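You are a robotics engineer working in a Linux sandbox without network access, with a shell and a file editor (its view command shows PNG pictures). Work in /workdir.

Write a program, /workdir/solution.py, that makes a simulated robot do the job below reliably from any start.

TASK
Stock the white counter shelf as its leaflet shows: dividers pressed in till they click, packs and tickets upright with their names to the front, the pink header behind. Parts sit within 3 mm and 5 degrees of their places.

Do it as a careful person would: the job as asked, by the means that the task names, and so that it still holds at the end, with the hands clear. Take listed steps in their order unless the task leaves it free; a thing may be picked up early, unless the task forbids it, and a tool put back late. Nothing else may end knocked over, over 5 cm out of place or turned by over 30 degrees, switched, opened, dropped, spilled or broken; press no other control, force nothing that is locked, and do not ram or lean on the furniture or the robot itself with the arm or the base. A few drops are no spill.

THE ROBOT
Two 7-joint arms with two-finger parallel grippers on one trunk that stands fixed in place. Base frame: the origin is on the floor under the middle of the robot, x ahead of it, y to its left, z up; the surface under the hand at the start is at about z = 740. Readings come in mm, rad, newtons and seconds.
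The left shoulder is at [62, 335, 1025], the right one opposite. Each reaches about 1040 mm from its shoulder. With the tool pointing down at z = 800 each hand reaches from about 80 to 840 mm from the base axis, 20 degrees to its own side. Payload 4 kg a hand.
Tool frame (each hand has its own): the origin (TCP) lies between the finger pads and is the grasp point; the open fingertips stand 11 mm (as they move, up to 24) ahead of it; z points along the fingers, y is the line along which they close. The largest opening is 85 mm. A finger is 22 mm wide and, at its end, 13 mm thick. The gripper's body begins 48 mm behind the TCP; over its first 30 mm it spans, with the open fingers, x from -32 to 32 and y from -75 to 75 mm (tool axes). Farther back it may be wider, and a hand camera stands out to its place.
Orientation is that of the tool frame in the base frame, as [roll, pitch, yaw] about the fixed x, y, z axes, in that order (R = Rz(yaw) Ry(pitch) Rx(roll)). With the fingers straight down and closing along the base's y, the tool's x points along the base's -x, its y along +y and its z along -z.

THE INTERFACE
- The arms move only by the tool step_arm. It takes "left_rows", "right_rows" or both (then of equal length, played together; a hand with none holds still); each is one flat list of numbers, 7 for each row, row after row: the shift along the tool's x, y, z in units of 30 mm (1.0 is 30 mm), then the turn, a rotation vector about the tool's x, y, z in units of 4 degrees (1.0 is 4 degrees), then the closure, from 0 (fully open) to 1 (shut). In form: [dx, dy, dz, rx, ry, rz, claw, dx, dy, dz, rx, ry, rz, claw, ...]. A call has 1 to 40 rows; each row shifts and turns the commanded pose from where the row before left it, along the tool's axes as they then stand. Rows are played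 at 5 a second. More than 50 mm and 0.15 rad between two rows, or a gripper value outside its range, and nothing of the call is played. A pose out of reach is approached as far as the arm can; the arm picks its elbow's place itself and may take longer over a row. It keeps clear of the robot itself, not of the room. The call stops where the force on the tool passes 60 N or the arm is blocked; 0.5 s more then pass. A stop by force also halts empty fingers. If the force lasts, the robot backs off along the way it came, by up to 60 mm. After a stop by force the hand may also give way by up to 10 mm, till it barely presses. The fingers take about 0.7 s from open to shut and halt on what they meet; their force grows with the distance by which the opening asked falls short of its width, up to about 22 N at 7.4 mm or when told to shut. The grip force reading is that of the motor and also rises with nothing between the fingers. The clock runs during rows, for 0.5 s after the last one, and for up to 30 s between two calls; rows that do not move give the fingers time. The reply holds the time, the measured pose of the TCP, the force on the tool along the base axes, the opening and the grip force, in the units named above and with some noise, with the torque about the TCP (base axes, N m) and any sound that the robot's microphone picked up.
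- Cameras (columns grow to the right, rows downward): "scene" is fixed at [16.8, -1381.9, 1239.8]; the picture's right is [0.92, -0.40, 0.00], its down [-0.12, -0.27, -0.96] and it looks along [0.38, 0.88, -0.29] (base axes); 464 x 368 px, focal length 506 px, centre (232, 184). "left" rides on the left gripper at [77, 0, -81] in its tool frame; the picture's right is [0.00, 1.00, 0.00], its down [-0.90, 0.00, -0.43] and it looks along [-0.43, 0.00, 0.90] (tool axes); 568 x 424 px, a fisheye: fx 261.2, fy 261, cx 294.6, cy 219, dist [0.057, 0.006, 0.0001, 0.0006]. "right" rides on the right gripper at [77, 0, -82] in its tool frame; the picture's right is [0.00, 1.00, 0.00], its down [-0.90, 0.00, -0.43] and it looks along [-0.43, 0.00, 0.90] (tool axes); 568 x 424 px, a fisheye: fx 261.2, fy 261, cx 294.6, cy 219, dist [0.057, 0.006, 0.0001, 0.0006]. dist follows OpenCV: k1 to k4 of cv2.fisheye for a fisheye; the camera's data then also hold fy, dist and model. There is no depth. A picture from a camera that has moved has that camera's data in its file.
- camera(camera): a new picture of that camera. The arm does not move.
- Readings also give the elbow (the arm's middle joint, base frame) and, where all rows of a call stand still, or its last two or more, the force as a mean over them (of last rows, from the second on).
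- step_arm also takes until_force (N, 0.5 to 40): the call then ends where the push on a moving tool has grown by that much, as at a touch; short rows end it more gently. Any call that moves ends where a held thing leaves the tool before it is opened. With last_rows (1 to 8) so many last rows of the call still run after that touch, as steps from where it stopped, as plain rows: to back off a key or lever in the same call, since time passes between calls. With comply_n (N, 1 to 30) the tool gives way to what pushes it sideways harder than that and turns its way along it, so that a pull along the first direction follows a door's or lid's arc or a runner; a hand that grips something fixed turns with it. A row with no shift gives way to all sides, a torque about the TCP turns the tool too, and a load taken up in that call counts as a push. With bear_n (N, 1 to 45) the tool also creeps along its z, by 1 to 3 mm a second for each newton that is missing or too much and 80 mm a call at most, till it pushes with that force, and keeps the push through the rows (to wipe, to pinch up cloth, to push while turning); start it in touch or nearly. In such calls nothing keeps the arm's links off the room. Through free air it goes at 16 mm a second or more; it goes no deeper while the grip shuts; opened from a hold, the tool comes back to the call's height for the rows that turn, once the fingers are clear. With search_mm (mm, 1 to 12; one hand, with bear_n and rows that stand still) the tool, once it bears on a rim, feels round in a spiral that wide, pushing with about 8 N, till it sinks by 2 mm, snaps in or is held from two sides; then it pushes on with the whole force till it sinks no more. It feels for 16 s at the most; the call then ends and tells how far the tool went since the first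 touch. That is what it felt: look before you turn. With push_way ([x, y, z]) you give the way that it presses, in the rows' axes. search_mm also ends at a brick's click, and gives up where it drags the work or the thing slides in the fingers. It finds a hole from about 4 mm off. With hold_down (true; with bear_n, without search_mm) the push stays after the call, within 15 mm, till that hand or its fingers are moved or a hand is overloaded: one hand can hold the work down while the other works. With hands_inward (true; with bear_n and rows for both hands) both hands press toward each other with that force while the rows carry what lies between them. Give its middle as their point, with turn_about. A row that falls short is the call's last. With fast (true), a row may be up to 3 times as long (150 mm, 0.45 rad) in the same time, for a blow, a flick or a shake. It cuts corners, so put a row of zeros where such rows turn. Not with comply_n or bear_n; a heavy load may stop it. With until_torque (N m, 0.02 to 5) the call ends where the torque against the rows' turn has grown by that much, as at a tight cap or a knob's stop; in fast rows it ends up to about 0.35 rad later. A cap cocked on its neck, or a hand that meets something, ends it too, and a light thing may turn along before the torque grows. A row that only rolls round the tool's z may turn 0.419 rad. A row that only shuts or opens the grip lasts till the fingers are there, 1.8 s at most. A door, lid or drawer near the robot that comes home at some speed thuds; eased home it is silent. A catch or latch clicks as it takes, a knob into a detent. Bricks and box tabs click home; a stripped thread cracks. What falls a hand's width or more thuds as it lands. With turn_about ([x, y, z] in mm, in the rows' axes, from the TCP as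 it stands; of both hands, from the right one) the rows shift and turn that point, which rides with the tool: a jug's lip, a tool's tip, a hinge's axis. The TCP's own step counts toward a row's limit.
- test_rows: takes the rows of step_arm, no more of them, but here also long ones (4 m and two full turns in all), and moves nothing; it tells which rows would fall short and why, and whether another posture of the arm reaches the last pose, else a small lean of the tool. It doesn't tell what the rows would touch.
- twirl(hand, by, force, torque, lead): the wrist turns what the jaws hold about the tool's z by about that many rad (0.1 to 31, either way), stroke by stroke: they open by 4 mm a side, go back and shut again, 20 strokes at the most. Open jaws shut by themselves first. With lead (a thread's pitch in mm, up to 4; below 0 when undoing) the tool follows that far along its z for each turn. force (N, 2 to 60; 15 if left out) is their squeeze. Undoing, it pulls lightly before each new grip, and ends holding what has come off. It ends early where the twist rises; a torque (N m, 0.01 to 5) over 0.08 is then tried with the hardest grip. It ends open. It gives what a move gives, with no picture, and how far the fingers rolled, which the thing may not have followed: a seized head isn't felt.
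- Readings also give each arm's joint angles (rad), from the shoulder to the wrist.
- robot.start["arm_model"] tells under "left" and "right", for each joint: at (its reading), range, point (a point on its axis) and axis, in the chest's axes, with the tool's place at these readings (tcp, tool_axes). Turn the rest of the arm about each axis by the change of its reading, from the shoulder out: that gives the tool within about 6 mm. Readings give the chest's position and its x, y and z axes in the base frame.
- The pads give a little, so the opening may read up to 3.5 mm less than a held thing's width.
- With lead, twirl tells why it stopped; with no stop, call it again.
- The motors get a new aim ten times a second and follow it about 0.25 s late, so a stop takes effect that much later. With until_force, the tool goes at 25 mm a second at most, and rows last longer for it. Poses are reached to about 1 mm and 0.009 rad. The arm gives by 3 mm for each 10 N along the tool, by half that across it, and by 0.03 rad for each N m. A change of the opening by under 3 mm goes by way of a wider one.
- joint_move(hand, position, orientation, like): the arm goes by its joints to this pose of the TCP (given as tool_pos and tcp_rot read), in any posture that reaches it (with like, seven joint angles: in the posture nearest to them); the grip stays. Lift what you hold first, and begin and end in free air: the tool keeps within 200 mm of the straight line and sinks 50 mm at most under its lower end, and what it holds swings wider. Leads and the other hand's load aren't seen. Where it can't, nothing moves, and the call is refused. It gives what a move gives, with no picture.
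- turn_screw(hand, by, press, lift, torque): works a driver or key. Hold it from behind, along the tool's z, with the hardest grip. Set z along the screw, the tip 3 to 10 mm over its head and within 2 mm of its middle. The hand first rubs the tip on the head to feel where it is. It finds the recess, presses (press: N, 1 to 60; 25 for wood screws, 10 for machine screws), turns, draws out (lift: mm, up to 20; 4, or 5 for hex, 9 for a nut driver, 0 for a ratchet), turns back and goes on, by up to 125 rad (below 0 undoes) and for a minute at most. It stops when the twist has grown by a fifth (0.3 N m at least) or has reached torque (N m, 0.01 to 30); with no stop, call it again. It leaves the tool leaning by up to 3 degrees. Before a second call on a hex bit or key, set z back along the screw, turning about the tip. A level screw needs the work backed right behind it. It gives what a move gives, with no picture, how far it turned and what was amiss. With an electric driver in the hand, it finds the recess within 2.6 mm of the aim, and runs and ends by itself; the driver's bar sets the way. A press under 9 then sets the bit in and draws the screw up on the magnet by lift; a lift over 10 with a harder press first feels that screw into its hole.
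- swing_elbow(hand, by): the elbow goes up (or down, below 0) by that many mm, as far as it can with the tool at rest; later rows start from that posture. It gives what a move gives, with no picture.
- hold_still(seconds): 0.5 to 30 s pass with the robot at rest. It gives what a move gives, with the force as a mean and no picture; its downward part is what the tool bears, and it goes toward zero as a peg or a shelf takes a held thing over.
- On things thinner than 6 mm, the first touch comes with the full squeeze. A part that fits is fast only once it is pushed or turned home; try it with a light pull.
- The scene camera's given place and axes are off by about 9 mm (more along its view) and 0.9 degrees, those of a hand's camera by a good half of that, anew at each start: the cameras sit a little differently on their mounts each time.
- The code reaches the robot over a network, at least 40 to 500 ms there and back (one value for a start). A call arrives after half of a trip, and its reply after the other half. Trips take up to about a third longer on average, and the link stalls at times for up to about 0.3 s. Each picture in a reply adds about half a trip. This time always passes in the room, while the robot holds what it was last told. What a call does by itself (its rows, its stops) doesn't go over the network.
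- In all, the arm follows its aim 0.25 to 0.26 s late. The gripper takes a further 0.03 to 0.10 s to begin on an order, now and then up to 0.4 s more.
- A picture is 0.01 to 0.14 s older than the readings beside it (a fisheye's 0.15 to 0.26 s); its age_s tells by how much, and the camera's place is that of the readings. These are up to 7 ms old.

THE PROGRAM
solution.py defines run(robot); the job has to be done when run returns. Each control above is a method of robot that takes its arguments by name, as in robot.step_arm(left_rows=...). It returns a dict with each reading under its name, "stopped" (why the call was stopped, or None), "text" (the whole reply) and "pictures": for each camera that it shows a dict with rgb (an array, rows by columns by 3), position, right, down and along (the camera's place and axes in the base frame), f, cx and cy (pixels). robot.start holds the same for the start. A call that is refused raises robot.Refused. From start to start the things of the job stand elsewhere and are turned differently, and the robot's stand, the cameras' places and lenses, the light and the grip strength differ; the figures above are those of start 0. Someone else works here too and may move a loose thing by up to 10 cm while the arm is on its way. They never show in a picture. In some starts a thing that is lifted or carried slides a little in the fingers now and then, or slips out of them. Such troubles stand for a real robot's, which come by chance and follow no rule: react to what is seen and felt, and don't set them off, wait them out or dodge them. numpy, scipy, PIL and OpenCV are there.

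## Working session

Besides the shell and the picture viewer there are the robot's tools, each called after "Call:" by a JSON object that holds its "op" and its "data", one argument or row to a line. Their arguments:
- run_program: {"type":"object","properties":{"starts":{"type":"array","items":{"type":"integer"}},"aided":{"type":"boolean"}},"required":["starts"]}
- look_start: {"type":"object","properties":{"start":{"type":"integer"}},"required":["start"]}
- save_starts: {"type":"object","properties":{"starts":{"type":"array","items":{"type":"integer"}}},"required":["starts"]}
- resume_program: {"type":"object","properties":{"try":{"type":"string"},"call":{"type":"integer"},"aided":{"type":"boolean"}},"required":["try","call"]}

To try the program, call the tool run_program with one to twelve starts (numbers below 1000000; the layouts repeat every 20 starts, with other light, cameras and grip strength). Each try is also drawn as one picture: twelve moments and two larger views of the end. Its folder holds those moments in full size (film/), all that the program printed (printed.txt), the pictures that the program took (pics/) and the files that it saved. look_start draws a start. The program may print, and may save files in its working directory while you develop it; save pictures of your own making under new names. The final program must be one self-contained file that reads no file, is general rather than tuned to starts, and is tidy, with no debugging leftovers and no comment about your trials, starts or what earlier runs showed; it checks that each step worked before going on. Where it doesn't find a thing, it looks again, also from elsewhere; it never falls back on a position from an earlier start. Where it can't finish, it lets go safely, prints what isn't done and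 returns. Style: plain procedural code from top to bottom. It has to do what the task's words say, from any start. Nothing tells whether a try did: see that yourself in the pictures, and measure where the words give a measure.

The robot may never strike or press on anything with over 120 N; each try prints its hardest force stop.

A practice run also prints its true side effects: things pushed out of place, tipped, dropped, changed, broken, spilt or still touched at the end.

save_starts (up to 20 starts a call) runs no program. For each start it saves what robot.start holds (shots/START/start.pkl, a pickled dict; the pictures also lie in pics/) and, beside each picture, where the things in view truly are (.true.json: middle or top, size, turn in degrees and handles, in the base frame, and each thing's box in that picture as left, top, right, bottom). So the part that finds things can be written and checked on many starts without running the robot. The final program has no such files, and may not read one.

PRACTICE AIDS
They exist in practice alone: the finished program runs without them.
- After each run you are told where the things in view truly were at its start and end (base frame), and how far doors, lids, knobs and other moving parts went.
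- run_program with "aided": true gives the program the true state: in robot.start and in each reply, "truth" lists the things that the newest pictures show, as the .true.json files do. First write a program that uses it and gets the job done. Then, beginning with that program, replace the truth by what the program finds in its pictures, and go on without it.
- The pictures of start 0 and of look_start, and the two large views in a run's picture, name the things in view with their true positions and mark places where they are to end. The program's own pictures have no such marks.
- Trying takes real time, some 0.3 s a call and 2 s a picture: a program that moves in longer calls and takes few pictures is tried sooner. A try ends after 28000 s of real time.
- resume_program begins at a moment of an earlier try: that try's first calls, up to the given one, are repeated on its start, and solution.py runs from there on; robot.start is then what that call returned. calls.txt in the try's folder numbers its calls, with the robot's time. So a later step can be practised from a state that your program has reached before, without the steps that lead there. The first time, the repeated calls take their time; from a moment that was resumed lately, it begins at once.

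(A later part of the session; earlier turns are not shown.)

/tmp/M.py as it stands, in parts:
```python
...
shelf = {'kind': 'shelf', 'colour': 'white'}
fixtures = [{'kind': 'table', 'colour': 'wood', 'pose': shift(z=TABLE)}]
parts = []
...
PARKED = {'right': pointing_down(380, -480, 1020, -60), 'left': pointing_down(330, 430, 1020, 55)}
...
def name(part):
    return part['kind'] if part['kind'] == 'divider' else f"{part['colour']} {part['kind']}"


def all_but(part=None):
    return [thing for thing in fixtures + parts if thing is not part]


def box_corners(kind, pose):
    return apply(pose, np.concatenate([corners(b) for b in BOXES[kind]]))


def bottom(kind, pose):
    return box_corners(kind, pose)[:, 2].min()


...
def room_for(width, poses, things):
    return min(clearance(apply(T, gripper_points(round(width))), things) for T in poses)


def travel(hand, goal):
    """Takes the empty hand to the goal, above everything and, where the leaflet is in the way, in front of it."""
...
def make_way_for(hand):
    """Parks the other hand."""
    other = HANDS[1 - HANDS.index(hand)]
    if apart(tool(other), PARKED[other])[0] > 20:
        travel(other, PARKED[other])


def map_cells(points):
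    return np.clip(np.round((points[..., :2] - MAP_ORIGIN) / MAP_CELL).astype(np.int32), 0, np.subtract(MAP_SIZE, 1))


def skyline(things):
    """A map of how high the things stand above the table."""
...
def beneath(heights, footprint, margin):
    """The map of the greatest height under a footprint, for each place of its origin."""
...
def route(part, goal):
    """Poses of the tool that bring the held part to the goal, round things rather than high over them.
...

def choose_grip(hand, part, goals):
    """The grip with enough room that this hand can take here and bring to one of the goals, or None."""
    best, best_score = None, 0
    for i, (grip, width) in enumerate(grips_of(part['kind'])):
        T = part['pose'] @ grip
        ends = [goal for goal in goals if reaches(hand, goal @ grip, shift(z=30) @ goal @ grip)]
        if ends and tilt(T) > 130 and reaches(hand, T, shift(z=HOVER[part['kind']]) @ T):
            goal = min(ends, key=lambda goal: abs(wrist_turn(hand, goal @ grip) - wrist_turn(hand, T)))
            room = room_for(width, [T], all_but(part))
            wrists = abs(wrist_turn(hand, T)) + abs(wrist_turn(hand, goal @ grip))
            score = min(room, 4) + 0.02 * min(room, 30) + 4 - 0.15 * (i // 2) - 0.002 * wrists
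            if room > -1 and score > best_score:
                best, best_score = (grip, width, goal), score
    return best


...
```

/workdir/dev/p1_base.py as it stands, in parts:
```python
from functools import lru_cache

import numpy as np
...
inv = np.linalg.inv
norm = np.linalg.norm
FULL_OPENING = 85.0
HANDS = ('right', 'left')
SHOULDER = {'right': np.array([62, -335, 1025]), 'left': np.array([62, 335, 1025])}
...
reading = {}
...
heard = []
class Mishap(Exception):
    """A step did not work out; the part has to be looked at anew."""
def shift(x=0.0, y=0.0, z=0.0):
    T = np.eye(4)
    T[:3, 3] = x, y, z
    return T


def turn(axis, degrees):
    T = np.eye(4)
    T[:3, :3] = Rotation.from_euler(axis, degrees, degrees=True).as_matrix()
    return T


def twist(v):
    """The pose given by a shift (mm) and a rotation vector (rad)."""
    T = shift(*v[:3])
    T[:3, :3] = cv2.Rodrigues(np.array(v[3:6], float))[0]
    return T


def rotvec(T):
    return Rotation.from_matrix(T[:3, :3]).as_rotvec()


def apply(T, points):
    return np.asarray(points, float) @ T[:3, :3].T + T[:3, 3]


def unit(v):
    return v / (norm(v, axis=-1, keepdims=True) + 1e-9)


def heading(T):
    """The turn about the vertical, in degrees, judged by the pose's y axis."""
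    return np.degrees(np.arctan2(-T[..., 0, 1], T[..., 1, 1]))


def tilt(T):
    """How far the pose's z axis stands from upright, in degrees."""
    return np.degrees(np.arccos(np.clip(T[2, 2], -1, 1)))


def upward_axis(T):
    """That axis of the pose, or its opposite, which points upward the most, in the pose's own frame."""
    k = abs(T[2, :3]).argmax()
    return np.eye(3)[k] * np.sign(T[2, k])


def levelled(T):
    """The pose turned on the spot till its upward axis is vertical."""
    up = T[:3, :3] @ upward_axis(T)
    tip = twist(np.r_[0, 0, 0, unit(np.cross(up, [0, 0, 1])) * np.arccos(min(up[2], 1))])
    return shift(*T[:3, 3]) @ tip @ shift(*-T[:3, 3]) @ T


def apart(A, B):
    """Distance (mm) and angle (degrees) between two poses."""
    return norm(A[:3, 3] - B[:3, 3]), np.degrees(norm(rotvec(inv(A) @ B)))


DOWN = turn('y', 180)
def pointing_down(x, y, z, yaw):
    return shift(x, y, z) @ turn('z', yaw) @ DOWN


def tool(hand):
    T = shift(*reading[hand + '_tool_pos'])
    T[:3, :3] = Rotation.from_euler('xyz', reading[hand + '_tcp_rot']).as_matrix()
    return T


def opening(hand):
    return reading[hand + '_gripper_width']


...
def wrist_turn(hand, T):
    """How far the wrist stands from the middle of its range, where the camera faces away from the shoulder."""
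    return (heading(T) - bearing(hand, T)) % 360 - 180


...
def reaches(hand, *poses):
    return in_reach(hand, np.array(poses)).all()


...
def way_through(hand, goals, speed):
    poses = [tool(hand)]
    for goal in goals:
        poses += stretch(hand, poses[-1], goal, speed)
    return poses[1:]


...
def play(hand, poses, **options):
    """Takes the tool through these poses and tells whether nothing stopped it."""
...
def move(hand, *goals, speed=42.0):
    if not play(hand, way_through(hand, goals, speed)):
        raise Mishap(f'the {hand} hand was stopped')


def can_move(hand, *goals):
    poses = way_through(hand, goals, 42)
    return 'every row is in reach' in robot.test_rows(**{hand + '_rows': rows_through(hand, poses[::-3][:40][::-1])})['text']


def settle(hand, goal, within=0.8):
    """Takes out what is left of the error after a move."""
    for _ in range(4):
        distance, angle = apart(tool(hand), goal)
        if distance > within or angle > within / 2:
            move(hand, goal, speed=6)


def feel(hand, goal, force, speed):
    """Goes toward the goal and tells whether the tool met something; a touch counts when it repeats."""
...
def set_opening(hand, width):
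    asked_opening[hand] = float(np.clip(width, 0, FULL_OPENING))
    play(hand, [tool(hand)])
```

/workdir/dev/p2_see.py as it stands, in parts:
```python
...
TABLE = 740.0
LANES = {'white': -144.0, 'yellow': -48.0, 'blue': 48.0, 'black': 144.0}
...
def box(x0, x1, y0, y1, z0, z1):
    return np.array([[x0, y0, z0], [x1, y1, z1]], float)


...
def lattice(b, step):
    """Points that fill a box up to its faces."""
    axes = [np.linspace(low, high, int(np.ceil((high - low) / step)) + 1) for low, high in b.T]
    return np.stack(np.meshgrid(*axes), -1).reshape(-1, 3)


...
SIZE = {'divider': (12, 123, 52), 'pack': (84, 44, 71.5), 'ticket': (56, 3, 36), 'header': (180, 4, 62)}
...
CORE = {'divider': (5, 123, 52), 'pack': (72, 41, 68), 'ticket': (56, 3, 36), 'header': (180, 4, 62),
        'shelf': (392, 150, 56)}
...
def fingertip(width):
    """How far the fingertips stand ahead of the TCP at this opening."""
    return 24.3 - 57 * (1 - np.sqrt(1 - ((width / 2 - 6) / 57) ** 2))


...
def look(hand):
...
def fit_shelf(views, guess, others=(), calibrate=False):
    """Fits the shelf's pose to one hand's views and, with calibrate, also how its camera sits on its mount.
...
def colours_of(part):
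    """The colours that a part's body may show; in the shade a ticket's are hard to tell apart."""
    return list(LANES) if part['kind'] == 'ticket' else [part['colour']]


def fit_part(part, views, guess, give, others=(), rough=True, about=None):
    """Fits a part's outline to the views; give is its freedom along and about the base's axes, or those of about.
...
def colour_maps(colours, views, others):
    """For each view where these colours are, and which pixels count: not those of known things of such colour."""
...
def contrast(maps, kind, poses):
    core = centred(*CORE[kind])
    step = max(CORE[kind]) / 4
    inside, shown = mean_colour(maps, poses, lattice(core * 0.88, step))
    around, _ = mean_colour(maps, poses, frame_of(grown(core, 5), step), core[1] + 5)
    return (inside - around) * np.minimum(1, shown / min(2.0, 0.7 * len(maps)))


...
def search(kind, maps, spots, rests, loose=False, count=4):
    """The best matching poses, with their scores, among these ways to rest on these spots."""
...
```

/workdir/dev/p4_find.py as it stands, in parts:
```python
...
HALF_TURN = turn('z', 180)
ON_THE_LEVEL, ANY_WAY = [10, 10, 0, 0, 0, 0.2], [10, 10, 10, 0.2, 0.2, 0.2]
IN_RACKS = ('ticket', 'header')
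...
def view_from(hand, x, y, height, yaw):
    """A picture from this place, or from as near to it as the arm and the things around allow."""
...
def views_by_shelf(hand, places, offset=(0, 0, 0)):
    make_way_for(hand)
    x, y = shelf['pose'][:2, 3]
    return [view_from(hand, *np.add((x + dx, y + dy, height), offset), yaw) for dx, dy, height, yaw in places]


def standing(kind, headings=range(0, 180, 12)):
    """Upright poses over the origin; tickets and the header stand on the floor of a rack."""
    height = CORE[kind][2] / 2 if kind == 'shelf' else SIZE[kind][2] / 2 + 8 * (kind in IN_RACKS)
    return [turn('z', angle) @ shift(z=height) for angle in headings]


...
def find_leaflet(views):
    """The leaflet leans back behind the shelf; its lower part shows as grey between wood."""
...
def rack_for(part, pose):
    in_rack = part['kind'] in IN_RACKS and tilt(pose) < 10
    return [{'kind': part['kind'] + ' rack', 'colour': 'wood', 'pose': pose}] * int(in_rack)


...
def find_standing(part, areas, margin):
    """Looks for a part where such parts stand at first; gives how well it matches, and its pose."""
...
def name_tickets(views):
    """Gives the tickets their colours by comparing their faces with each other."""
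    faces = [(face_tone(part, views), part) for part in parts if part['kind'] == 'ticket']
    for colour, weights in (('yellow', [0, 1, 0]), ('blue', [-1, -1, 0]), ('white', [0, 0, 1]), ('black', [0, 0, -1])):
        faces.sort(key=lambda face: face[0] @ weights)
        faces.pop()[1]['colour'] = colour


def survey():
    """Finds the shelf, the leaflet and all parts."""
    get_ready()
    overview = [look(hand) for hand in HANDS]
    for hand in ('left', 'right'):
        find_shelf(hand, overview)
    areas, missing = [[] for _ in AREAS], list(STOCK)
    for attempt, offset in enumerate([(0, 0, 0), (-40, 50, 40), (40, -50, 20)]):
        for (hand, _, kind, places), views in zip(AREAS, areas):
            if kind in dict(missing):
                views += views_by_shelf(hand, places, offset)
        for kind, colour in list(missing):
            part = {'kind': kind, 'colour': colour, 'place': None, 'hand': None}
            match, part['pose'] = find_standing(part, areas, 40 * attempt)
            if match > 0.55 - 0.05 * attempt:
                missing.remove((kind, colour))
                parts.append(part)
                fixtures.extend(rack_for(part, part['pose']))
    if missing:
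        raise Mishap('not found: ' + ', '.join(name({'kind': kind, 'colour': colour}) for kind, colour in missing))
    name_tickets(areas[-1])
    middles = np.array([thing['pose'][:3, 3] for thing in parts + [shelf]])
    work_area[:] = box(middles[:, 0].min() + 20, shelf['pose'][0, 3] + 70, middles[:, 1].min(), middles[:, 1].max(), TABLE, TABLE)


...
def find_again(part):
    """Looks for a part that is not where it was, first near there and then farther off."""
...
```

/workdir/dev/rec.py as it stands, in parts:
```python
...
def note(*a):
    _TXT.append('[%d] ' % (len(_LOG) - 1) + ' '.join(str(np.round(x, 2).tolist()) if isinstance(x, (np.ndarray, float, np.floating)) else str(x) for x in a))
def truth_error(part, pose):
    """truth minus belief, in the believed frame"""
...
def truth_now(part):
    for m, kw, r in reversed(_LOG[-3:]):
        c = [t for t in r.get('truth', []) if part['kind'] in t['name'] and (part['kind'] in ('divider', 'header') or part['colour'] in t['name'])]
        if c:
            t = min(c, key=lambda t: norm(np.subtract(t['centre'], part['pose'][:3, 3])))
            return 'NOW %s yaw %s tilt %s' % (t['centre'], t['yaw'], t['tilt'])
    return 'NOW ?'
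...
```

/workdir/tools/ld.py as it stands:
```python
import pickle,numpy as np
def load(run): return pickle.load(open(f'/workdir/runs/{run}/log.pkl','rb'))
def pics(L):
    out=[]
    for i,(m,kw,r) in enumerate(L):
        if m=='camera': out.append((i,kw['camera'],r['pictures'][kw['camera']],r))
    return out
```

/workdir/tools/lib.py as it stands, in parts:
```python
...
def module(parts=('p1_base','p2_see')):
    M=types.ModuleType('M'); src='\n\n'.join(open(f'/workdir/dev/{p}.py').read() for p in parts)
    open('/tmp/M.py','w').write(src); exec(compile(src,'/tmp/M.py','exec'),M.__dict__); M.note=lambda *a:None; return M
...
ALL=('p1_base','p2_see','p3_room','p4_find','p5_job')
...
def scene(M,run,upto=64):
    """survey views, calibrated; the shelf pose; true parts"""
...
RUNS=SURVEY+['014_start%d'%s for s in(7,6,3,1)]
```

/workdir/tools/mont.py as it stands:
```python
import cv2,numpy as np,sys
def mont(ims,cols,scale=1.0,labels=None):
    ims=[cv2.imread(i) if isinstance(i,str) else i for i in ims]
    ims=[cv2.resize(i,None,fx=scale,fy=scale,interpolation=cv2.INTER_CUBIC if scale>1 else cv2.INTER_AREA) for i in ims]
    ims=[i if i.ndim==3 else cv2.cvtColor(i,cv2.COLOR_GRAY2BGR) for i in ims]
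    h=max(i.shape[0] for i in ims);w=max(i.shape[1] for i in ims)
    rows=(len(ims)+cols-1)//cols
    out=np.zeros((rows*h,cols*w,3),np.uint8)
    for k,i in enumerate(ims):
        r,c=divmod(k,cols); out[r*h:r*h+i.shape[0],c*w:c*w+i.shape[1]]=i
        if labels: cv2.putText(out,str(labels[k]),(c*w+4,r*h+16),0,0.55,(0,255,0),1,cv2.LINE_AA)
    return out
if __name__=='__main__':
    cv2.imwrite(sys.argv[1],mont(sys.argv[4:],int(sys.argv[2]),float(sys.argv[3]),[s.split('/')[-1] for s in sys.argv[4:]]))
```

```bash
cd /workdir && cat > dev/p5_job.py <<'E'


# Gripping.

# For each kind: the turn that lays the fingers' line across the part, its width there, the room that the
# open fingers may leave, and places for the TCP in the part's frame with the tool's lean, the best first.
GRIPS = {'divider': (90, 3.0, (20, 11), [(0, 0, 22, 0), (0, 20, 22, 0), (0, -20, 22, 0), (0, 0, 22, 15), (0, 0, 22, -15)]),
         'pack': (0, 43.5, (18, 10, 5), [(0, 0, 38, 0), (18, 0, 38, 0), (-18, 0, 38, 0), (0, 0, 38, 15), (0, 0, 38, -15)]),
         'ticket': (90, 56.0, (9,), [(0, -3.5, 18, 0)]),
         'header': (0, 4.0, (20,), [(0, 0, 24, 0), (0, 0, 24, 15), (0, 0, 24, -15)])}
# How far from its middle a fallen part is taken, to leave room for the other hand.
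ASIDE = {'divider': 40, 'pack': 26, 'ticket': 0, 'header': 50}
HOVER = {'divider': 40, 'pack': 36, 'ticket': 36, 'header': 44}


def has_fallen(pose):
    return upward_axis(pose)[2] == 0


def upright_grips(kind):
    """Ways to hold a part from its top. A grip has the tool's pose in the part's frame."""
    across, width, spares, points = GRIPS[kind]
    return [{'pose': shift(x, y, z) @ turn('z', across + half) @ DOWN @ turn('y', lean * (-1 if half else 1)),
             'width': width, 'opening': width + spare, 'slack': 0, 'cost': 0.3 * i + 0.15 * j}
            for i, (x, y, z, lean) in enumerate(points) for j, spare in enumerate(spares) for half in (0, 180)]


def side_grips(kind, up):
    """Ways to take a fallen part across its height. At a thin one the fingertips go down to what it lies on."""
    width, along, grips = SIZE[kind][2], np.cross(up, [0, 0, 1]), []
    thickness, length = abs(up) @ CORE[kind], abs(along) @ CORE[kind]
    level = max(thickness / 2 - 20, -4) if thickness < 10 else thickness / 2 - 20
    for spare, side, half in product((12, 6), (-1, 1), (-1, 1)):
        T = shift(*up * (level + fingertip(width + spare)) + along * side * ASIDE[kind] * (length > 50))
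        T[:3, :3] = np.c_[along * half, [0, 0, half], -up]
        grips.append({'pose': T, 'width': width, 'opening': width + spare, 'slack': 7 * (thickness < 10), 'cost': 0.3 * (spare < 12)})
    return grips


def choose_grip(hand, part, goals):
    """The grip with enough room that this hand can take here and bring to one of the goals, with that goal."""
    kind, pose, best, best_score = part['kind'], part['pose'], None, 0
    for grip in side_grips(kind, upward_axis(pose)) if has_fallen(pose) else upright_grips(kind):
        T, ends = pose @ grip['pose'], [(goal, goal @ grip['pose']) for goal in goals]
        ends = [(goal, end) for goal, end in ends if reaches(hand, end, shift(z=30) @ end)]
        if ends and tilt(T) > 125 and reaches(hand, T, T @ shift(z=-HOVER[kind])):
            goal, end = min(ends, key=lambda end: abs(wrist_turn(hand, end[1]) - wrist_turn(hand, T)))
            room = room_for(grip['opening'], [T @ shift(z=-grip['slack'])], [thing for thing in all_but() if thing['pose'] is not pose])
            wrists = abs(wrist_turn(hand, T)) + abs(wrist_turn(hand, end))
            score = min(room, 4) + 0.02 * min(room, 30) + 4 - grip['cost'] - 0.002 * wrists
            if room > -1 and score > best_score:
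                best, best_score = (grip, goal), score
    return best


def best_fit(part, views, guesses, give, about=None):
    """The best of the fine fits from several guesses; the first has a small lead."""
    fits = [fit_part(part, views, guess, give, all_but(part), rough=False, about=about) for guess in guesses]
    note('fits', np.array([f[1] for f in fits]))
    return max(fits, key=lambda fit: fit[1] + 0.04 * (fit is fits[0]))


def look_before_grip(hand, part, grip):
    """Brings the open hand just over the part and measures where it is now."""
    kind = part['kind']
    make_way_for(hand)
    set_opening(hand, grip['opening'])
    for _ in range(3):
        before = part['pose']
        travel(hand, before @ grip['pose'] @ shift(z=-HOVER[kind]))
        views, across = [look(hand)], (before @ grip['pose'])[:2, 0 if kind == 'ticket' else 1]
        guesses = [shift(*across * step) @ before for step in (0, 3, -3)]
        if kind == 'pack':
            pose, quality = fit_part(part, views, before, ON_THE_LEVEL, all_but(part))
        elif kind == 'header' and not has_fallen(before):
            pose, quality = best_fit(part, views, guesses, [0.7, 5, 0, 0, 0, 0.05], about=before)
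        else:
            pose, quality = best_fit(part, views, guesses, ON_THE_LEVEL)
        score = contrast(colour_maps(colours_of(part), views, all_but(part)), kind, pose[None])[0]
        note('hover', name(part), (inv(before) @ pose)[:3, 3], heading(inv(before) @ pose), quality, score, truth_error(part, pose))
        if quality < 0.5:
            raise Mishap(f'the {name(part)} is not where it was')
        part['pose'] = pose
        if max(apart(pose, before)) < 3.5:
            return


def holds(hand, width):
    return max(0.5 * width, width - 5) < opening(hand) < width + 4


def check_held(part):
    part['pose'] = tool(part['hand']) @ part['held']
    if not holds(part['hand'], part['width']):
        raise Mishap(f'the {name(part)} is not in the fingers')


def close_on(hand, part, grip):
    """Goes the last way to the grip and shuts the fingers; gives the part's pose in the tool frame."""
    T = part['pose'] @ grip['pose']
    if not feel(hand, T, 5, 2 if grip['slack'] else 4):
        settle(hand, T)
    elif apart(tool(hand), T)[0] > grip['slack'] + 1:
        raise Mishap(f'the fingers met something at the {name(part)}')
    off = inv(tool(hand)) @ T
    set_opening(hand, 0)
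    note('closed', name(part), hand, off[:3, 3], opening(hand), reading[hand + '_ft_force'])
    return twist([off[0, 3], 0, off[2, 3], 0, rotvec(off)[1], 0]) @ inv(grip['pose'])


def pick_up(hand, part, grip, goal):
    look_before_grip(hand, part, grip)
    part.update(held=close_on(hand, part, grip), hand=hand, goal=goal, width=grip['width'],
                sure=tilt(part['pose']) < 0.5, pressed=False, clicked=False)
    check_held(part)


def carry(part, goal):
    move(part['hand'], *route(part, goal), speed=30)
    check_held(part)


def let_go(part):
    """Opens the fingers a little and draws them back off the part."""
    check_held(part)
    hand, part['hand'] = part['hand'], None
    set_opening(hand, part['width'] + (4.5 if part['kind'] == 'pack' else 9))
    move(hand, tool(hand) @ shift(z=-38), speed=6)


def set_down(part, pose):
    """Lowers the part until it stands; it may have slid down in the fingers on its way."""
    hand, aim = part['hand'], pose @ inv(part['held'])
    if not feel(hand, shift(z=13) @ aim, 5, 3):
        settle(hand, shift(z=13) @ aim, 0.6)
    touched = feel(hand, shift(z=-7) @ aim, 3, 1)
    gap = tool(hand)[2, 3] - aim[2, 3]
    note('set down', touched, (inv(pose) @ tool(hand) @ part['held'])[:3, 3], truth_error(part, pose))
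    if not touched or gap > 16:
        raise Mishap(f'the {name(part)} does not stand where it should')
    part['held'] = inv(tool(hand)) @ shift(z=-gap) @ tool(hand) @ part['held']
    let_go(part)


def free_poses(part, hand):
    """Poses in which the part would rest on the bare table within easy reach of this hand, the nearest first."""
    kind, heights, found = part['kind'], skyline(all_but(part)), []
    spots = lattice(work_area, 15)
    spots = spots[abs(norm(spots[:, :2] - SHOULDER[hand][:2], axis=1) - 490) < 190]
    for angle in (0, 45, -45, 90, -90):
        rest = turn('z', angle) @ shift(*-part['pose'][:3, 3]) @ levelled(part['pose'])
        rest = shift(z=-bottom(kind, rest)) @ rest
        free = spots[beneath(heights, box_corners(kind, rest), 32)[tuple(map_cells(spots).T)] < 1]
        found += [(norm(spot - part['pose'][:3, 3]) + 0.3 * abs(angle), shift(*spot) @ rest) for spot in free]
    return [pose for _, pose in sorted(found, key=lambda item: item[0])]


def put_aside(part):
    """Sets the part down on the table; one that did not stand upright before is then looked at anew."""
    carry(part, shift(z=25) @ part['goal'])
    set_down(part, part['goal'])
    if not part['sure']:
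        find_again(part)


def choose_free_goal(part):
    """Gives the held part a goal on the table, from where it can be taken anew."""
    hand, held = part['hand'], part['held']
    for goal in free_poses(part, 'left' if has_fallen(part['pose']) else 'right'):
        if reaches(hand, goal @ inv(held), shift(z=40) @ goal @ inv(held)):
            return part.update(goal=goal, sure=False)
    raise Mishap(f'there is no room for the {name(part)}')


def next_grip(part):
    """The right hand takes an upright part for its seat, the left hand a fallen one, to pass it over."""
    hand = 'left' if has_fallen(part['pose']) else 'right'
    return hand, choose_grip(hand, part, [part['pose']] if hand == 'left' else seats(part))


def take_hold(part):
    """Picks the part up for its next step or, if that cannot be done from here, for a better spot on the table."""
    hand, choice = next_grip(part)
    if choice and has_fallen(part['pose']):
        return pick_up(hand, part, choice[0], None)
    if choice and (tilt(part['pose']) < 0.5 or part['kind'] in IN_RACKS):
        return pick_up(hand, part, *choice)
    for goal in free_poses(part, hand)[:300:3]:
        for mover in HANDS:
            choice = choose_grip(mover, part, [goal])
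            if choice and next_grip(dict(part, pose=goal))[1]:
                return pick_up(mover, part, *choice)
    raise Mishap(f'no hand can take the {name(part)}')


def meeting(part):
    """Where the hands can meet, each leaning toward the other: the part's pose and the right hand's grip."""
    left = inv(part['held'])
    grips = sorted(upright_grips(part['kind']), key=lambda grip: grip['cost'] - min(apart(grip['pose'], left)[0], 58))
    grips = [grip for grip in grips if np.allclose(grip['pose'][:3, 3], grips[0]['pose'][:3, 3]) and grip['cost'] == grips[0]['cost']]
    for height, azimuth in product((110, 150, 200), (0, -20, 20, -40, 40)):
        pose = shift(max(420, shelf['pose'][0, 3] - 140), -20, TABLE + height)
        ways = apply(turn('z', azimuth), [[0, -1, -1], [0, 1, -1]])
        pose[:3, :3] = Rotation.align_vectors(unit(ways), [left[:3, 2], [0, 0, -1]])[0].as_matrix()
        for grip in sorted(grips, key=lambda grip: abs(wrist_turn('right', pose @ grip['pose']))):
            tools = pose @ left, pose @ grip['pose']
            if (room_for(FULL_OPENING, tools, all_but(part)) > 12 and all(map(reaches, ('left', 'right'), tools))
                    and can_move('left', tools[0]) and can_move('right', tools[1] @ shift(z=-80), tools[1])):
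                return pose, grip
    raise Mishap(f'the hands cannot pass the {name(part)}')


def hand_over(part):
    """Passes a fallen part from the left hand to the right, which takes it by its top and turns it upright."""
    make_way_for('left')
    pose, grip = meeting(part)
    note('meeting', pose[:3, 3], grip['pose'][:3, 3], wrist_turn('left', pose @ inv(part['held'])), wrist_turn('right', pose @ grip['pose']))
    carry(part, shift(*(pose - part['pose'])[:3, 3]) @ part['pose'])
    move('left', pose @ inv(part['held']), speed=25)
    check_held(part)
    set_opening('right', grip['opening'])
    clear = part['pose'] @ grip['pose'] @ shift(z=-80)
    travel('right', clear)
    try:
        held = close_on('right', part, grip)
        if not holds('right', grip['width']):
            raise Mishap(f'the right hand did not get the {name(part)}')
    except Mishap:
        set_opening('right', grip['opening'])
        move('right', clear, speed=15)
        raise
    set_opening('left', part['width'] + 12)
    part.update(hand='right', held=held, width=grip['width'])
    move('left', tool('left') @ shift(z=-80), speed=12)
    make_way_for('right')
    check_held(part)
    T = tool('right')
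    move('right', pointing_down(*T[:3, 3], heading(T)), speed=25)
    check_held(part)
    if part['kind'] in IN_RACKS:
        part['goal'] = min(seats(part), key=lambda seat: abs(wrist_turn('right', seat @ inv(held))))
    else:
        choose_free_goal(part)


# Stocking the shelf.

# How far above its seat a part may come to rest on a rim, and where round the seat the mouth is felt for.
RIM = {'divider': 17.0, 'ticket': 11.0, 'header': 16.0}
FEELING = [(0, 0), (0, 1.1), (0, -1.1), (1.3, 0), (-1.3, 0), (0, 2.2), (0, -2.2), (0, 0), (2.5, 0.6), (-2.5, 0.6), (0, 3.3), (0, -3.3)]
PACK_SHORT, PUSH_LEAN = 6.0, 18.0
ATTEMPTS = 9


def places_of(part):
    """The places that the leaflet shows for such a part, in the shelf's frame, in the order of filling."""
    u = LANES.get(part['colour'])
    return {'divider': [(96, 0, 37), (0, 0, 37), (-96, 0, 37)], 'pack': [(u, 29, 55.75), (u, -29, 55.75)],
            'ticket': [(u, -75, 29)], 'header': [(0, 68, 106)]}[part['kind']]


def seats(part):
    """The poses in which a part is where it belongs."""
    seat = shelf['pose'] @ shift(*part['place'])
    return [seat, seat @ HALF_TURN] if part['kind'] in ('divider', 'header') else [seat]


def nearest_seat(part, pose=None):
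    return min(seats(part), key=lambda seat: apart(seat, part['pose'] if pose is None else pose)[1])


def in_place(part):
    """Whether the part is at its seat; one that has been set right before is given more of the tolerance."""
    distance, angle = apart(part['pose'], nearest_seat(part))
    limit = 2.2 if part['looks'] < 2 else 2.9
    return not part['hand'] and distance < limit and angle < 1.6 * limit and (part['kind'] != 'divider' or part['clicked'])


def put_in_slot(part):
    """Lowers a divider, ticket or header into its groove or slot, feeling for the mouth."""
    kind, hand, seat = part['kind'], part['hand'], nearest_seat(part, part['goal'])
    axes, above, rim = shelf['pose'][:3, :3], RIM[kind] + 13, RIM[kind]
    carry(part, shift(*axes @ [0, -8 if kind == 'divider' else 0, above]) @ seat)
    for du, dv in FEELING:
        aim = shift(*axes @ [du, dv + 0.5 * (kind == 'divider'), 0]) @ seat @ inv(part['held'])
        settle(hand, shift(z=above) @ aim, 0.55)
        feel(hand, shift(z=-5) @ aim, 4, 1)
        gap = tool(hand)[2, 3] - aim[2, 3]
        note('mouth', name(part), du, dv, gap, (inv(shelf['pose']) @ tool(hand) @ part['held'])[:3, 3] - part['place'], truth_error(part, seat))
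        if kind == 'divider' and 3 < gap < 15 and not has_clicked():
            feel(hand, shift(z=-gap - 5) @ tool(hand), 10, 1)
            gap = tool(hand)[2, 3] - aim[2, 3]
            note('deeper', gap)
        if (gap < 7.5 or has_clicked()) if kind == 'divider' else gap < max(RIM[kind] - 1.5, rim - RIM[kind] + 3):
            let_go(part)
            part['pose'] = seat
            return
        rim = max(rim, gap)
        move(hand, shift(z=max(above - gap, 6)) @ tool(hand), speed=8)
        check_held(part)
    raise Mishap(f'the {name(part)} did not go in')


def has_clicked():
    """A divider snaps into its groove, and pops when it comes loose again."""
    sounds = ' '.join(heard)
    return sounds.rfind('snap') > sounds.rfind('pop')


def awaits_press(part):
    distance, angle = apart(part['pose'], nearest_seat(part))
    return part['kind'] == 'divider' and not part['pressed'] and distance < 6 and angle < 5


def press_home(part):
    """Presses a divider down with the shut fingertips till it has clicked."""
    hand, seat, part['pressed'] = 'right', nearest_seat(part), True
    tops = [each @ shift(z=SIZE['divider'][2] / 2 + fingertip(0)) @ DOWN for each in seats(part)]
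    top = min(tops, key=lambda T: abs(wrist_turn(hand, T)))
    make_way_for(hand)
    set_opening(hand, 0)
    travel(hand, shift(z=12) @ top)
    for force in (10, 20):
        feel(hand, shift(z=-10) @ top, force, 1.5)
        if has_clicked():
            break
    gap = tool(hand)[2, 3] - top[2, 3]
    move(hand, shift(z=30) @ tool(hand), speed=15)
    note('pressed', gap, [h for h in heard if h], truth_error(part, seat))
    if not has_clicked() or abs(gap) > 4:
        raise Mishap('the divider has not clicked')
    part.update(pose=seat, clicked=True)


def put_in_lane(part):
    """Brings a pack in over the lane's front and stands it short of its seat, to leave room for the rear finger."""
    hand, seat, lift = part['hand'], seats(part)[0], shift(z=26)
    before, short = seat @ shift(y=-108 - part['place'][1]), seat @ shift(y=-PACK_SHORT)
    carry(part, lift @ before)
    settle(hand, lift @ before @ inv(part['held']), 1.2)
    if feel(hand, lift @ short @ inv(part['held']), 7, 5):
        move(hand, lift @ before @ inv(part['held']), speed=15)
        raise Mishap(f'the {name(part)} met something')
    set_down(part, short)


def stands_short(part):
    off = inv(nearest_seat(part)) @ part['pose']
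    return (part['kind'] == 'pack' and not in_place(part) and -13 < off[1, 3] < 1 and abs(off[::2, 3]).max() < 2
            and tilt(off) < 5 and abs(heading(off)) < 10)


def push_home(part):
    """Slides a pack back to its seat with the fingertips, low on its front so that it does not tip."""
    hand, seat = 'right', seats(part)[0]
    fingers = shift(0, -22, -18) @ turn('x', PUSH_LEAN) @ turn('z', -90) @ DOWN @ shift(-11, 0, -fingertip(26))
    before = seat @ shift(y=(inv(seat) @ part['pose'])[1, 3] - 7) @ fingers
    if room_for(26, [before], all_but(part)) < -1:
        raise Mishap(f'there is no room to push the {name(part)}')
    make_way_for(hand)
    set_opening(hand, 26)
    travel(hand, shift(z=25) @ before)
    stuck = feel(hand, before, 5, 5) or feel(hand, seat @ fingers, 6, 1.5)
    note('pushed', name(part), stuck, (inv(seat) @ tool(hand) @ inv(fingers))[:3, 3], truth_error(part, seat))
    move(hand, shift(z=max(0, (tool(hand) - before)[2, 3])) @ before, shift(z=70) @ before, speed=15)
    if stuck:
        raise Mishap(f'the fingers met something at the {name(part)}')
    part['pose'] = seat


def follow_shelf(views):
    """The shelf stands loose; if it has been nudged, what is in it has gone along."""
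    pose, quality = fit_shelf(views, shelf['pose'], parts)
    note('shelf check', (inv(shelf['pose']) @ pose)[:2, 3], heading(inv(shelf['pose']) @ pose), quality)
    if quality > 0.6:
        for part in parts:
            if part['place'] and apart(part['pose'], nearest_seat(part))[0] < 15:
                part['pose'] = pose @ inv(shelf['pose']) @ part['pose']
        shelf['pose'] = pose


def measure_at_seat(part, views):
    """A pack may be shifted on its lane's floor; a ticket or the header may also lean in its slot."""
    foot = nearest_seat(part) @ shift(z=-SIZE[part['kind']][2] / 2)
    if part['kind'] == 'pack':
        offsets, give = [shift(y=dv) for dv in (0, -4, 4, -8)], [3, 3, 0, 0, 0, 0.05]
    else:
        offsets, give = [turn('x', lean) for lean in (0, -5, 5)], [2, 0.7, 0, 0.05, 0, 0.01]
    pose, quality = best_fit(part, views, [foot @ offset @ inv(foot) @ nearest_seat(part) for offset in offsets], give, foot)
    note('measure', name(part), (inv(nearest_seat(part)) @ pose)[:3, 3], np.degrees(rotvec(inv(nearest_seat(part)) @ pose)), quality, 'TRUE', truth_error(part, nearest_seat(part)))
    return pose, quality


def inspect(part):
    """Measures how the shelf stands and how the part sits in it; for a divider its click tells more."""
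    x, y, z = nearest_seat(part)[:3, 3]
    make_way_for('right')
    views = [view_from('right', x - 35, y + dy, z - TABLE + 85, -25) for dy in (-75, 45)]
    follow_shelf(views)
    part['looks'] += 1
    if part['kind'] != 'divider':
        part['pose'], quality = measure_at_seat(part, views)
        if quality < 0.4:
            raise Mishap(f'the {name(part)} is not seen in its place')
    part['done'] = in_place(part)


def advance(part):
    """Takes the next step that brings the part toward its seat."""
    if not part['hand']:
        step = inspect if in_place(part) else push_home if stands_short(part) else press_home if awaits_press(part) else take_hold
    elif part['goal'] is None:
        step = hand_over
    elif apart(part['goal'], seats(part)[0])[0] > 20:
        step = put_aside
    else:
        step = put_in_lane if part['kind'] == 'pack' else put_in_slot
    step(part)


def raise_hands():
    for hand in HANDS:
        if tool(hand)[2, 3] < TABLE + 140:
            play(hand, way_through(hand, [shift(z=TABLE + 140 - tool(hand)[2, 3]) @ tool(hand)], 15))


def recover(part):
    """After a mishap: a part that is still held is set down to be taken anew, any other is looked for."""
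    hand = part['hand']
    if hand:
        set_opening(hand, 0)
        part['pose'] = tool(hand) @ part['held']
        if not holds(hand, part['width']):
            note('DROPPED', name(part), part['pose'][:3, 3], opening(hand), truth_now(part))
            part['hand'] = None
            set_opening(hand, opening(hand) + 8)
    raise_hands()
    if not part['hand']:
        find_again(part)
    elif part['kind'] not in IN_RACKS or part['goal'] is None:
        check_held(part)
        choose_free_goal(part)


def release(part):
    """Lowers a part that cannot be put in onto whatever is below it, and lets go."""
    hand, part['hand'] = part['hand'], None
    with suppress(Mishap, robot.Refused):
        feel(hand, shift(z=TABLE - tool(hand)[2, 3]) @ tool(hand), 4, 4)
    with suppress(Mishap, robot.Refused):
        set_opening(hand, opening(hand) + 9)
        raise_hands()


def put_in(part):
    """Brings one part to its seat, whatever happens on the way."""
    heard.clear()
    for attempt in range(ATTEMPTS):
        try:
            if attempt:
                recover(part)
            for _ in range(12):
                advance(part)
                if part['done']:
                    return
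        except (Mishap, robot.Refused) as mishap:
            print(f'Trying again: {mishap}.')
            note('MISHAP', mishap)
            if ('not found' in str(mishap) or 'no hand' in str(mishap)) and attempt > 1: break
    if part['hand']:
        release(part)


def stock(kind):
    """Puts in all parts of a kind: the rear places first, and of these the one whose part stands nearest."""
    waiting = [part for part in parts if part['kind'] == kind]
    while waiting:
        taken = [part['place'] for part in parts]
        free = [next(place for place in places_of(part) if place not in taken) for part in waiting]
        distances = norm(apply(inv(shelf['pose']), [part['pose'][:3, 3] for part in waiting]) - [60, -160, 0], axis=1)
        k = min(range(len(waiting)), key=lambda k: (-free[k][1], distances[k]))
        part = waiting.pop(k)
        part.update(place=free[k], looks=0, pressed=False, clicked=False)
        put_in(part)


def check_all():
    """Looks over the stocked shelf, and sees to any part that later work has disturbed."""
    views = views_by_shelf('right', [(-60, y, 165, -20) for y in (-150, -50, 50, 150)])
    follow_shelf(views)
    for part in parts:
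        if part['done'] and part['kind'] != 'divider':
            pose, quality = measure_at_seat(part, views)
            distance, angle = apart(pose, nearest_seat(part))
            if quality < 0.35 or distance > 3 or angle > 5:
                part['done'] = False
                put_in(part)


def run(the_robot):
    global robot
    robot = the_robot
    reading.update(robot.start)
    try:
        survey()
        for kind in ('divider', 'pack', 'ticket', 'header'):
            stock(kind)
        check_all()
        travel('right', PARKED['right'])
    except (Mishap, robot.Refused) as mishap:
        print(f'Stopped: {mishap}.')
    undone = [name(part) for part in parts if not part['done']]
    print('Not done: ' + (', '.join(undone) or 'the whole job') if undone or not parts else 'The shelf is stocked.')
E
python - <<'E'
p='/workdir/dev/p1_base.py'; s=open(p).read()
s=s.replace("from functools import lru_cache\n","from contextlib import suppress\nfrom functools import lru_cache\nfrom itertools import product\n")
open(p,'w').write(s)
p='/workdir/dev/p4_find.py'; s=open(p).read()
s=s.replace("'place': None, 'hand': None}","'place': None, 'hand': None, 'done': False}")
open(p,'w').write(s)
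p='/workdir/dev/p5_job.py'; s=open(p).read()
s=s.replace("level = max(thickness / 2 - 20, -4) if thickness < 10 else thickness / 2 - 20","level = -4 if thickness < 10 else thickness / 2 - 20")
s=s.replace("[thing for thing in all_but() if thing['pose'] is not pose])","others)")
s=s.replace('''def choose_grip(hand, part, goals):
    """The grip with enough room that this hand can take here and bring to one of the goals, with that goal."""
    kind, pose, best, best_score = part['kind'], part['pose'], None, 0
''','''def choose_grip(hand, part, pose, goals):
    """The grip with enough room that this hand can take in this pose and bring to one of the goals, with that goal."""
    kind, others, best, best_score = part['kind'], all_but(part), None, 0
''')
s=s.replace('''def next_grip(part):
    """The right hand takes an upright part for its seat, the left hand a fallen one, to pass it over."""
    hand = 'left' if has_fallen(part['pose']) else 'right'
    return hand, choose_grip(hand, part, [part['pose']] if hand == 'left' else seats(part))
''','''def next_grip(part, pose):
    """The right hand takes an upright part for its seat, the left hand a fallen one, to pass it over."""
    hand, goals = ('left', [pose]) if has_fallen(pose) else ('right', seats(part))
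    return hand, choose_grip(hand, part, pose, goals)
''')
s=s.replace("next_grip(part)\n","next_grip(part, part['pose'])\n").replace("choose_grip(mover, part, [goal])","choose_grip(mover, part, part['pose'], [goal])").replace("next_grip(dict(part, pose=goal))","next_grip(part, goal)")
open(p,'w').write(s)
E
cat > tools/t12.py <<'E'
from lib import *
import time
M=module(ALL);M.note=lambda *a:None
for run in (sys.argv[1:] or RUNS):
    V,S,P=scene(M,run)
    M.shelf['pose']=S;M.parts.clear();M.fixtures[1:]=M.shelf,M.find_leaflet(V[:2])
    t0=time.time()
    f=M.search('shelf',M.colour_maps(['white'],V[:2],[]),M.lattice(M.box(350,750,-400,150,740,740),12),M.standing('shelf',range(-130,-49,10)))
    print(run,'shelf',[(round(s,2),(M.inv(S)@T)[:2,3].round().tolist(),round(M.heading(M.inv(S)@T))) for s,T in f[:2]],len(V))
    if run.startswith('014'):
        L=[v for v in V[2:] if v['hand']=='left'];R=[v for v in V[2:] if v['hand']=='right']
        areas=[L[3:7],R[5:9],R[9:12],R[12:15],R[15:18]]
    else:
        areas=[[V[i] for i in ix] for ix in((0,13,14,18),(1,10,11,12),(1,2,8,9),(1,2,8,9),())]
    out=[]
    for kind,colour in M.STOCK:
        if kind=='ticket' and not areas[-1]: continue
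        part={'kind':kind,'colour':colour,'place':None,'hand':None}
        m,part['pose']=M.find_standing(part,areas,0)
        c=[x for x in P if x['kind']==kind and (x['colour']==colour or kind=='ticket')]
        D=min([M.inv(x['pose'])@part['pose'] for x in c],key=lambda D:np.linalg.norm(D[:3,3]))
        out.append('%s%s %.2f %.1f/%.0f'%(colour[:3],kind[0].upper(),m,np.linalg.norm(D[:2,3]),M.heading(D)))
        M.parts.append(part);M.fixtures.extend(M.rack_for(part,part['pose']))
    if areas[-1]:
        M.name_tickets(areas[-1])
        out+=[p['colour']+'='+min([x for x in P if x['kind']=='ticket'],key=lambda x:M.apart(x['pose'],p['pose'])[0])['colour'] for p in M.parts if p['kind']=='ticket']
    print('   ',' | '.join(out),round(time.time()-t0))
E
cd tools && python t12.py
```

```text
008_start14 shelf [(np.float64(0.62), [1.0, -9.0], 1), (np.float64(0.55), [21.0, -7.0], 0)] 19
    whiP 0.87 1.1/1 | yelP 0.86 2.8/0 | bluP 0.91 0.9/1 | blaP 0.79 2.1/-0 | whiP 0.81 2.3/-0 | yelP 0.83 0.7/-0 | bluP 0.90 2.6/-1 | blaP 0.67 1.6/-0 | blaD 0.74 0.8/1 | blaD 0.80 0.8/0 | blaD 0.76 99.7/-18 | pinH 0.79 2.8/-0 38
008_start15 shelf [(np.float64(0.57), [-3.0, -11.0], 1), (np.float64(0.54), [-12.0, -3.0], 0)] 19
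    whiP 0.92 0.6/-0 | yelP 0.94 2.4/-0 | bluP 0.91 1.6/1 | blaP 0.71 1.5/0 | whiP 0.90 2.0/0 | yelP 0.76 1.0/-1 | bluP 0.90 1.0/-0 | blaP 0.61 0.9/-0 | blaD 0.73 1.0/179 | blaD 0.77 64.7/12 | blaD 0.73 1.3/-180 | pinH 0.92 1.0/-0 38
008_start22 shelf [(np.float64(0.56), [-0.0, -6.0], 3), (np.float64(0.51), [1.0, -42.0], 0)] 19
    whiP 0.96 0.3/-0 | yelP 0.83 0.7/0 | bluP 0.93 1.3/0 | blaP 0.72 1.5/0 | whiP 0.92 1.7/1 | yelP 0.80 0.3/-1 | bluP 0.90 0.3/1 | blaP 0.59 0.5/1 | blaD 0.82 0.7/-180 | blaD 0.77 73.8/176 | blaD 0.82 0.5/180 | pinH 0.88 0.8/0 35
008_start33 shelf [(np.float64(0.61), [1.0, -11.0], 1), (np.float64(0.61), [1.0, -12.0], 0)] 19
    whiP 0.92 0.7/-0 | yelP 0.90 1.2/-0 | bluP 0.91 1.1/0 | blaP 0.73 1.4/-0 | whiP 0.86 0.6/1 | yelP 0.81 1.1/-0 | bluP 0.87 0.4/0 | blaP 0.65 1.5/0 | blaD 0.79 1.2/-0 | blaD 0.89 83.9/177 | blaD 0.71 1.4/-0 | pinH 0.83 6.8/-0 33
008_start39 shelf [(np.float64(0.55), [1.0, -7.0], 2), (np.float64(0.5), [-2.0, -37.0], -13)] 19
    whiP 0.89 0.9/0 | yelP 0.91 1.3/-1 | bluP 0.88 1.5/0 | blaP 0.74 1.5/-0 | whiP 0.79 1.9/0 | yelP 0.89 1.7/-1 | bluP 0.87 2.0/0 | blaP 0.61 1.2/-0 | blaD 0.75 55.5/169 | blaD 0.84 1.7/-180 | blaD 0.48 115.2/88 | pinH 0.78 3.1/0 33
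008_start45 shelf [(np.float64(0.63), [1.0, -55.0], 1), (np.float64(0.53), [0.0, -10.0], 1)] 19
    whiP 0.89 1.7/-0 | yelP 0.83 0.8/-0 | bluP 0.93 0.4/-0 | blaP 0.76 1.0/1 | whiP 0.82 0.3/0 | yelP 0.77 0.9/1 | bluP 0.91 1.0/1 | blaP 0.49 0.4/-1 | blaD 0.82 2.5/0 | blaD 0.55 96.7/86 | blaD 0.56 164.1/-100 | pinH 0.81 11.0/0 32
008_start48 shelf [(np.float64(0.62), [-1.0, -8.0], 1), (np.float64(0.54), [-16.0, -9.0], -3)] 19
    whiP 0.93 2.2/0 | yelP 0.86 2.1/-1 | bluP 0.93 1.1/0 | blaP 0.68 0.9/-1 | whiP 0.87 0.8/-0 | yelP 0.79 0.8/-0 | bluP 0.90 2.4/-0 | blaP 0.66 0.9/-1 | blaD 0.79 0.1/180 | blaD 0.71 0.5/-0 | blaD 0.58 112.9/-101 | pinH 0.95 1.5/-0 33
008_start52 shelf [(np.float64(0.61), [-6.0, -10.0], 0), (np.float64(0.61), [-5.0, -10.0], 0)] 19
    whiP 0.91 1.4/-0 | yelP 0.86 0.3/0 | bluP 0.90 1.1/1 | blaP 0.67 1.6/-1 | whiP 0.77 3.1/-1 | yelP 0.43 2.6/-0 | bluP 0.86 2.8/-0 | blaP 0.64 0.4/0 | blaD 0.57 70.9/-162 | blaD 0.69 1.3/-0 | blaD 0.71 1.0/-180 | pinH 0.81 11.4/0 32
014_start7 shelf [(np.float64(0.59), [2.0, 14.0], 0), (np.float64(0.56), [1.0, -11.0], 1)] 29
    whiP 0.96 1.1/0 | yelP 0.78 0.5/-0 | bluP 0.89 1.1/1 | blaP 0.71 1.5/-1 | whiP 0.84 2.2/-0 | yelP 0.72 1.7/-1 | bluP 0.82 2.7/0 | blaP 0.57 0.6/-0 | blaD 0.55 92.5/166 | blaD 0.67 2.5/0 | blaD 0.73 0.7/-180 | pinH 0.97 1.0/-0 | mixT 0.38 2.0/1 | mixT 0.91 0.7/0 | mixT 0.84 1.4/-0 | mixT 0.56 1.2/-1 | blue=blue | white=white | yellow=yellow | black=black 36
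014_start6 shelf [(np.float64(0.6), [-1.0, -51.0], 1), (np.float64(0.52), [-10.0, -6.0], 0)] 29
    whiP 0.88 1.7/-0 | yelP 0.79 0.4/-0 | bluP 0.88 0.6/0 | blaP 0.74 1.9/-0 | whiP 0.84 0.3/0 | yelP 0.66 0.8/1 | bluP 0.83 0.2/0 | blaP 0.64 0.7/-0 | blaD 0.80 3.1/-0 | blaD 0.73 0.4/0 | blaD 0.69 0.7/0 | pinH 0.97 0.4/0 | mixT 0.89 1.1/0 | mixT 0.92 1.3/1 | mixT 0.70 0.7/-0 | mixT 0.61 0.8/-0 | white=white | blue=blue | black=black | yellow=yellow 39
014_start3 shelf [(np.float64(0.57), [-3.0, -9.0], 0), (np.float64(0.55), [-6.0, -7.0], 0)] 29
    whiP 0.91 1.6/-0 | yelP 0.82 2.5/-0 | bluP 0.91 1.0/-0 | blaP 0.79 1.9/-0 | whiP 0.85 1.4/-0 | yelP 0.72 0.5/-0 | bluP 0.88 1.6/0 | blaP 0.67 0.9/1 | blaD 0.80 54.7/13 | blaD 0.75 0.2/-180 | blaD 0.72 0.9/-180 | pinH 0.98 0.4/0 | mixT 0.85 1.1/0 | mixT 0.93 1.0/0 | mixT 0.61 1.3/0 | mixT 0.72 1.1/-0 | blue=blue | white=white | black=black | yellow=yellow 41
014_start1 shelf [(np.float64(0.55), [4.0, -6.0], 0), (np.float64(0.5), [-20.0, -8.0], -2)] 29
    whiP 0.88 1.2/-0 | yelP 0.82 2.3/-0 | bluP 0.91 1.8/-0 | blaP 0.73 1.3/0 | whiP 0.85 0.7/0 | yelP 0.78 1.7/1 | bluP 0.91 1.2/0 | blaP 0.65 0.2/0 | blaD 0.69 2.3/-0 | blaD 0.76 1.8/-180 | blaD 0.60 1.1/-0 | pinH 0.95 0.3/-0 | mixT 0.85 1.6/0 | mixT 0.95 1.4/-0 | mixT 0.86 1.2/-0 | mixT 0.59 1.5/-0 | blue=blue | white=white | yellow=yellow | black=black 39
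```

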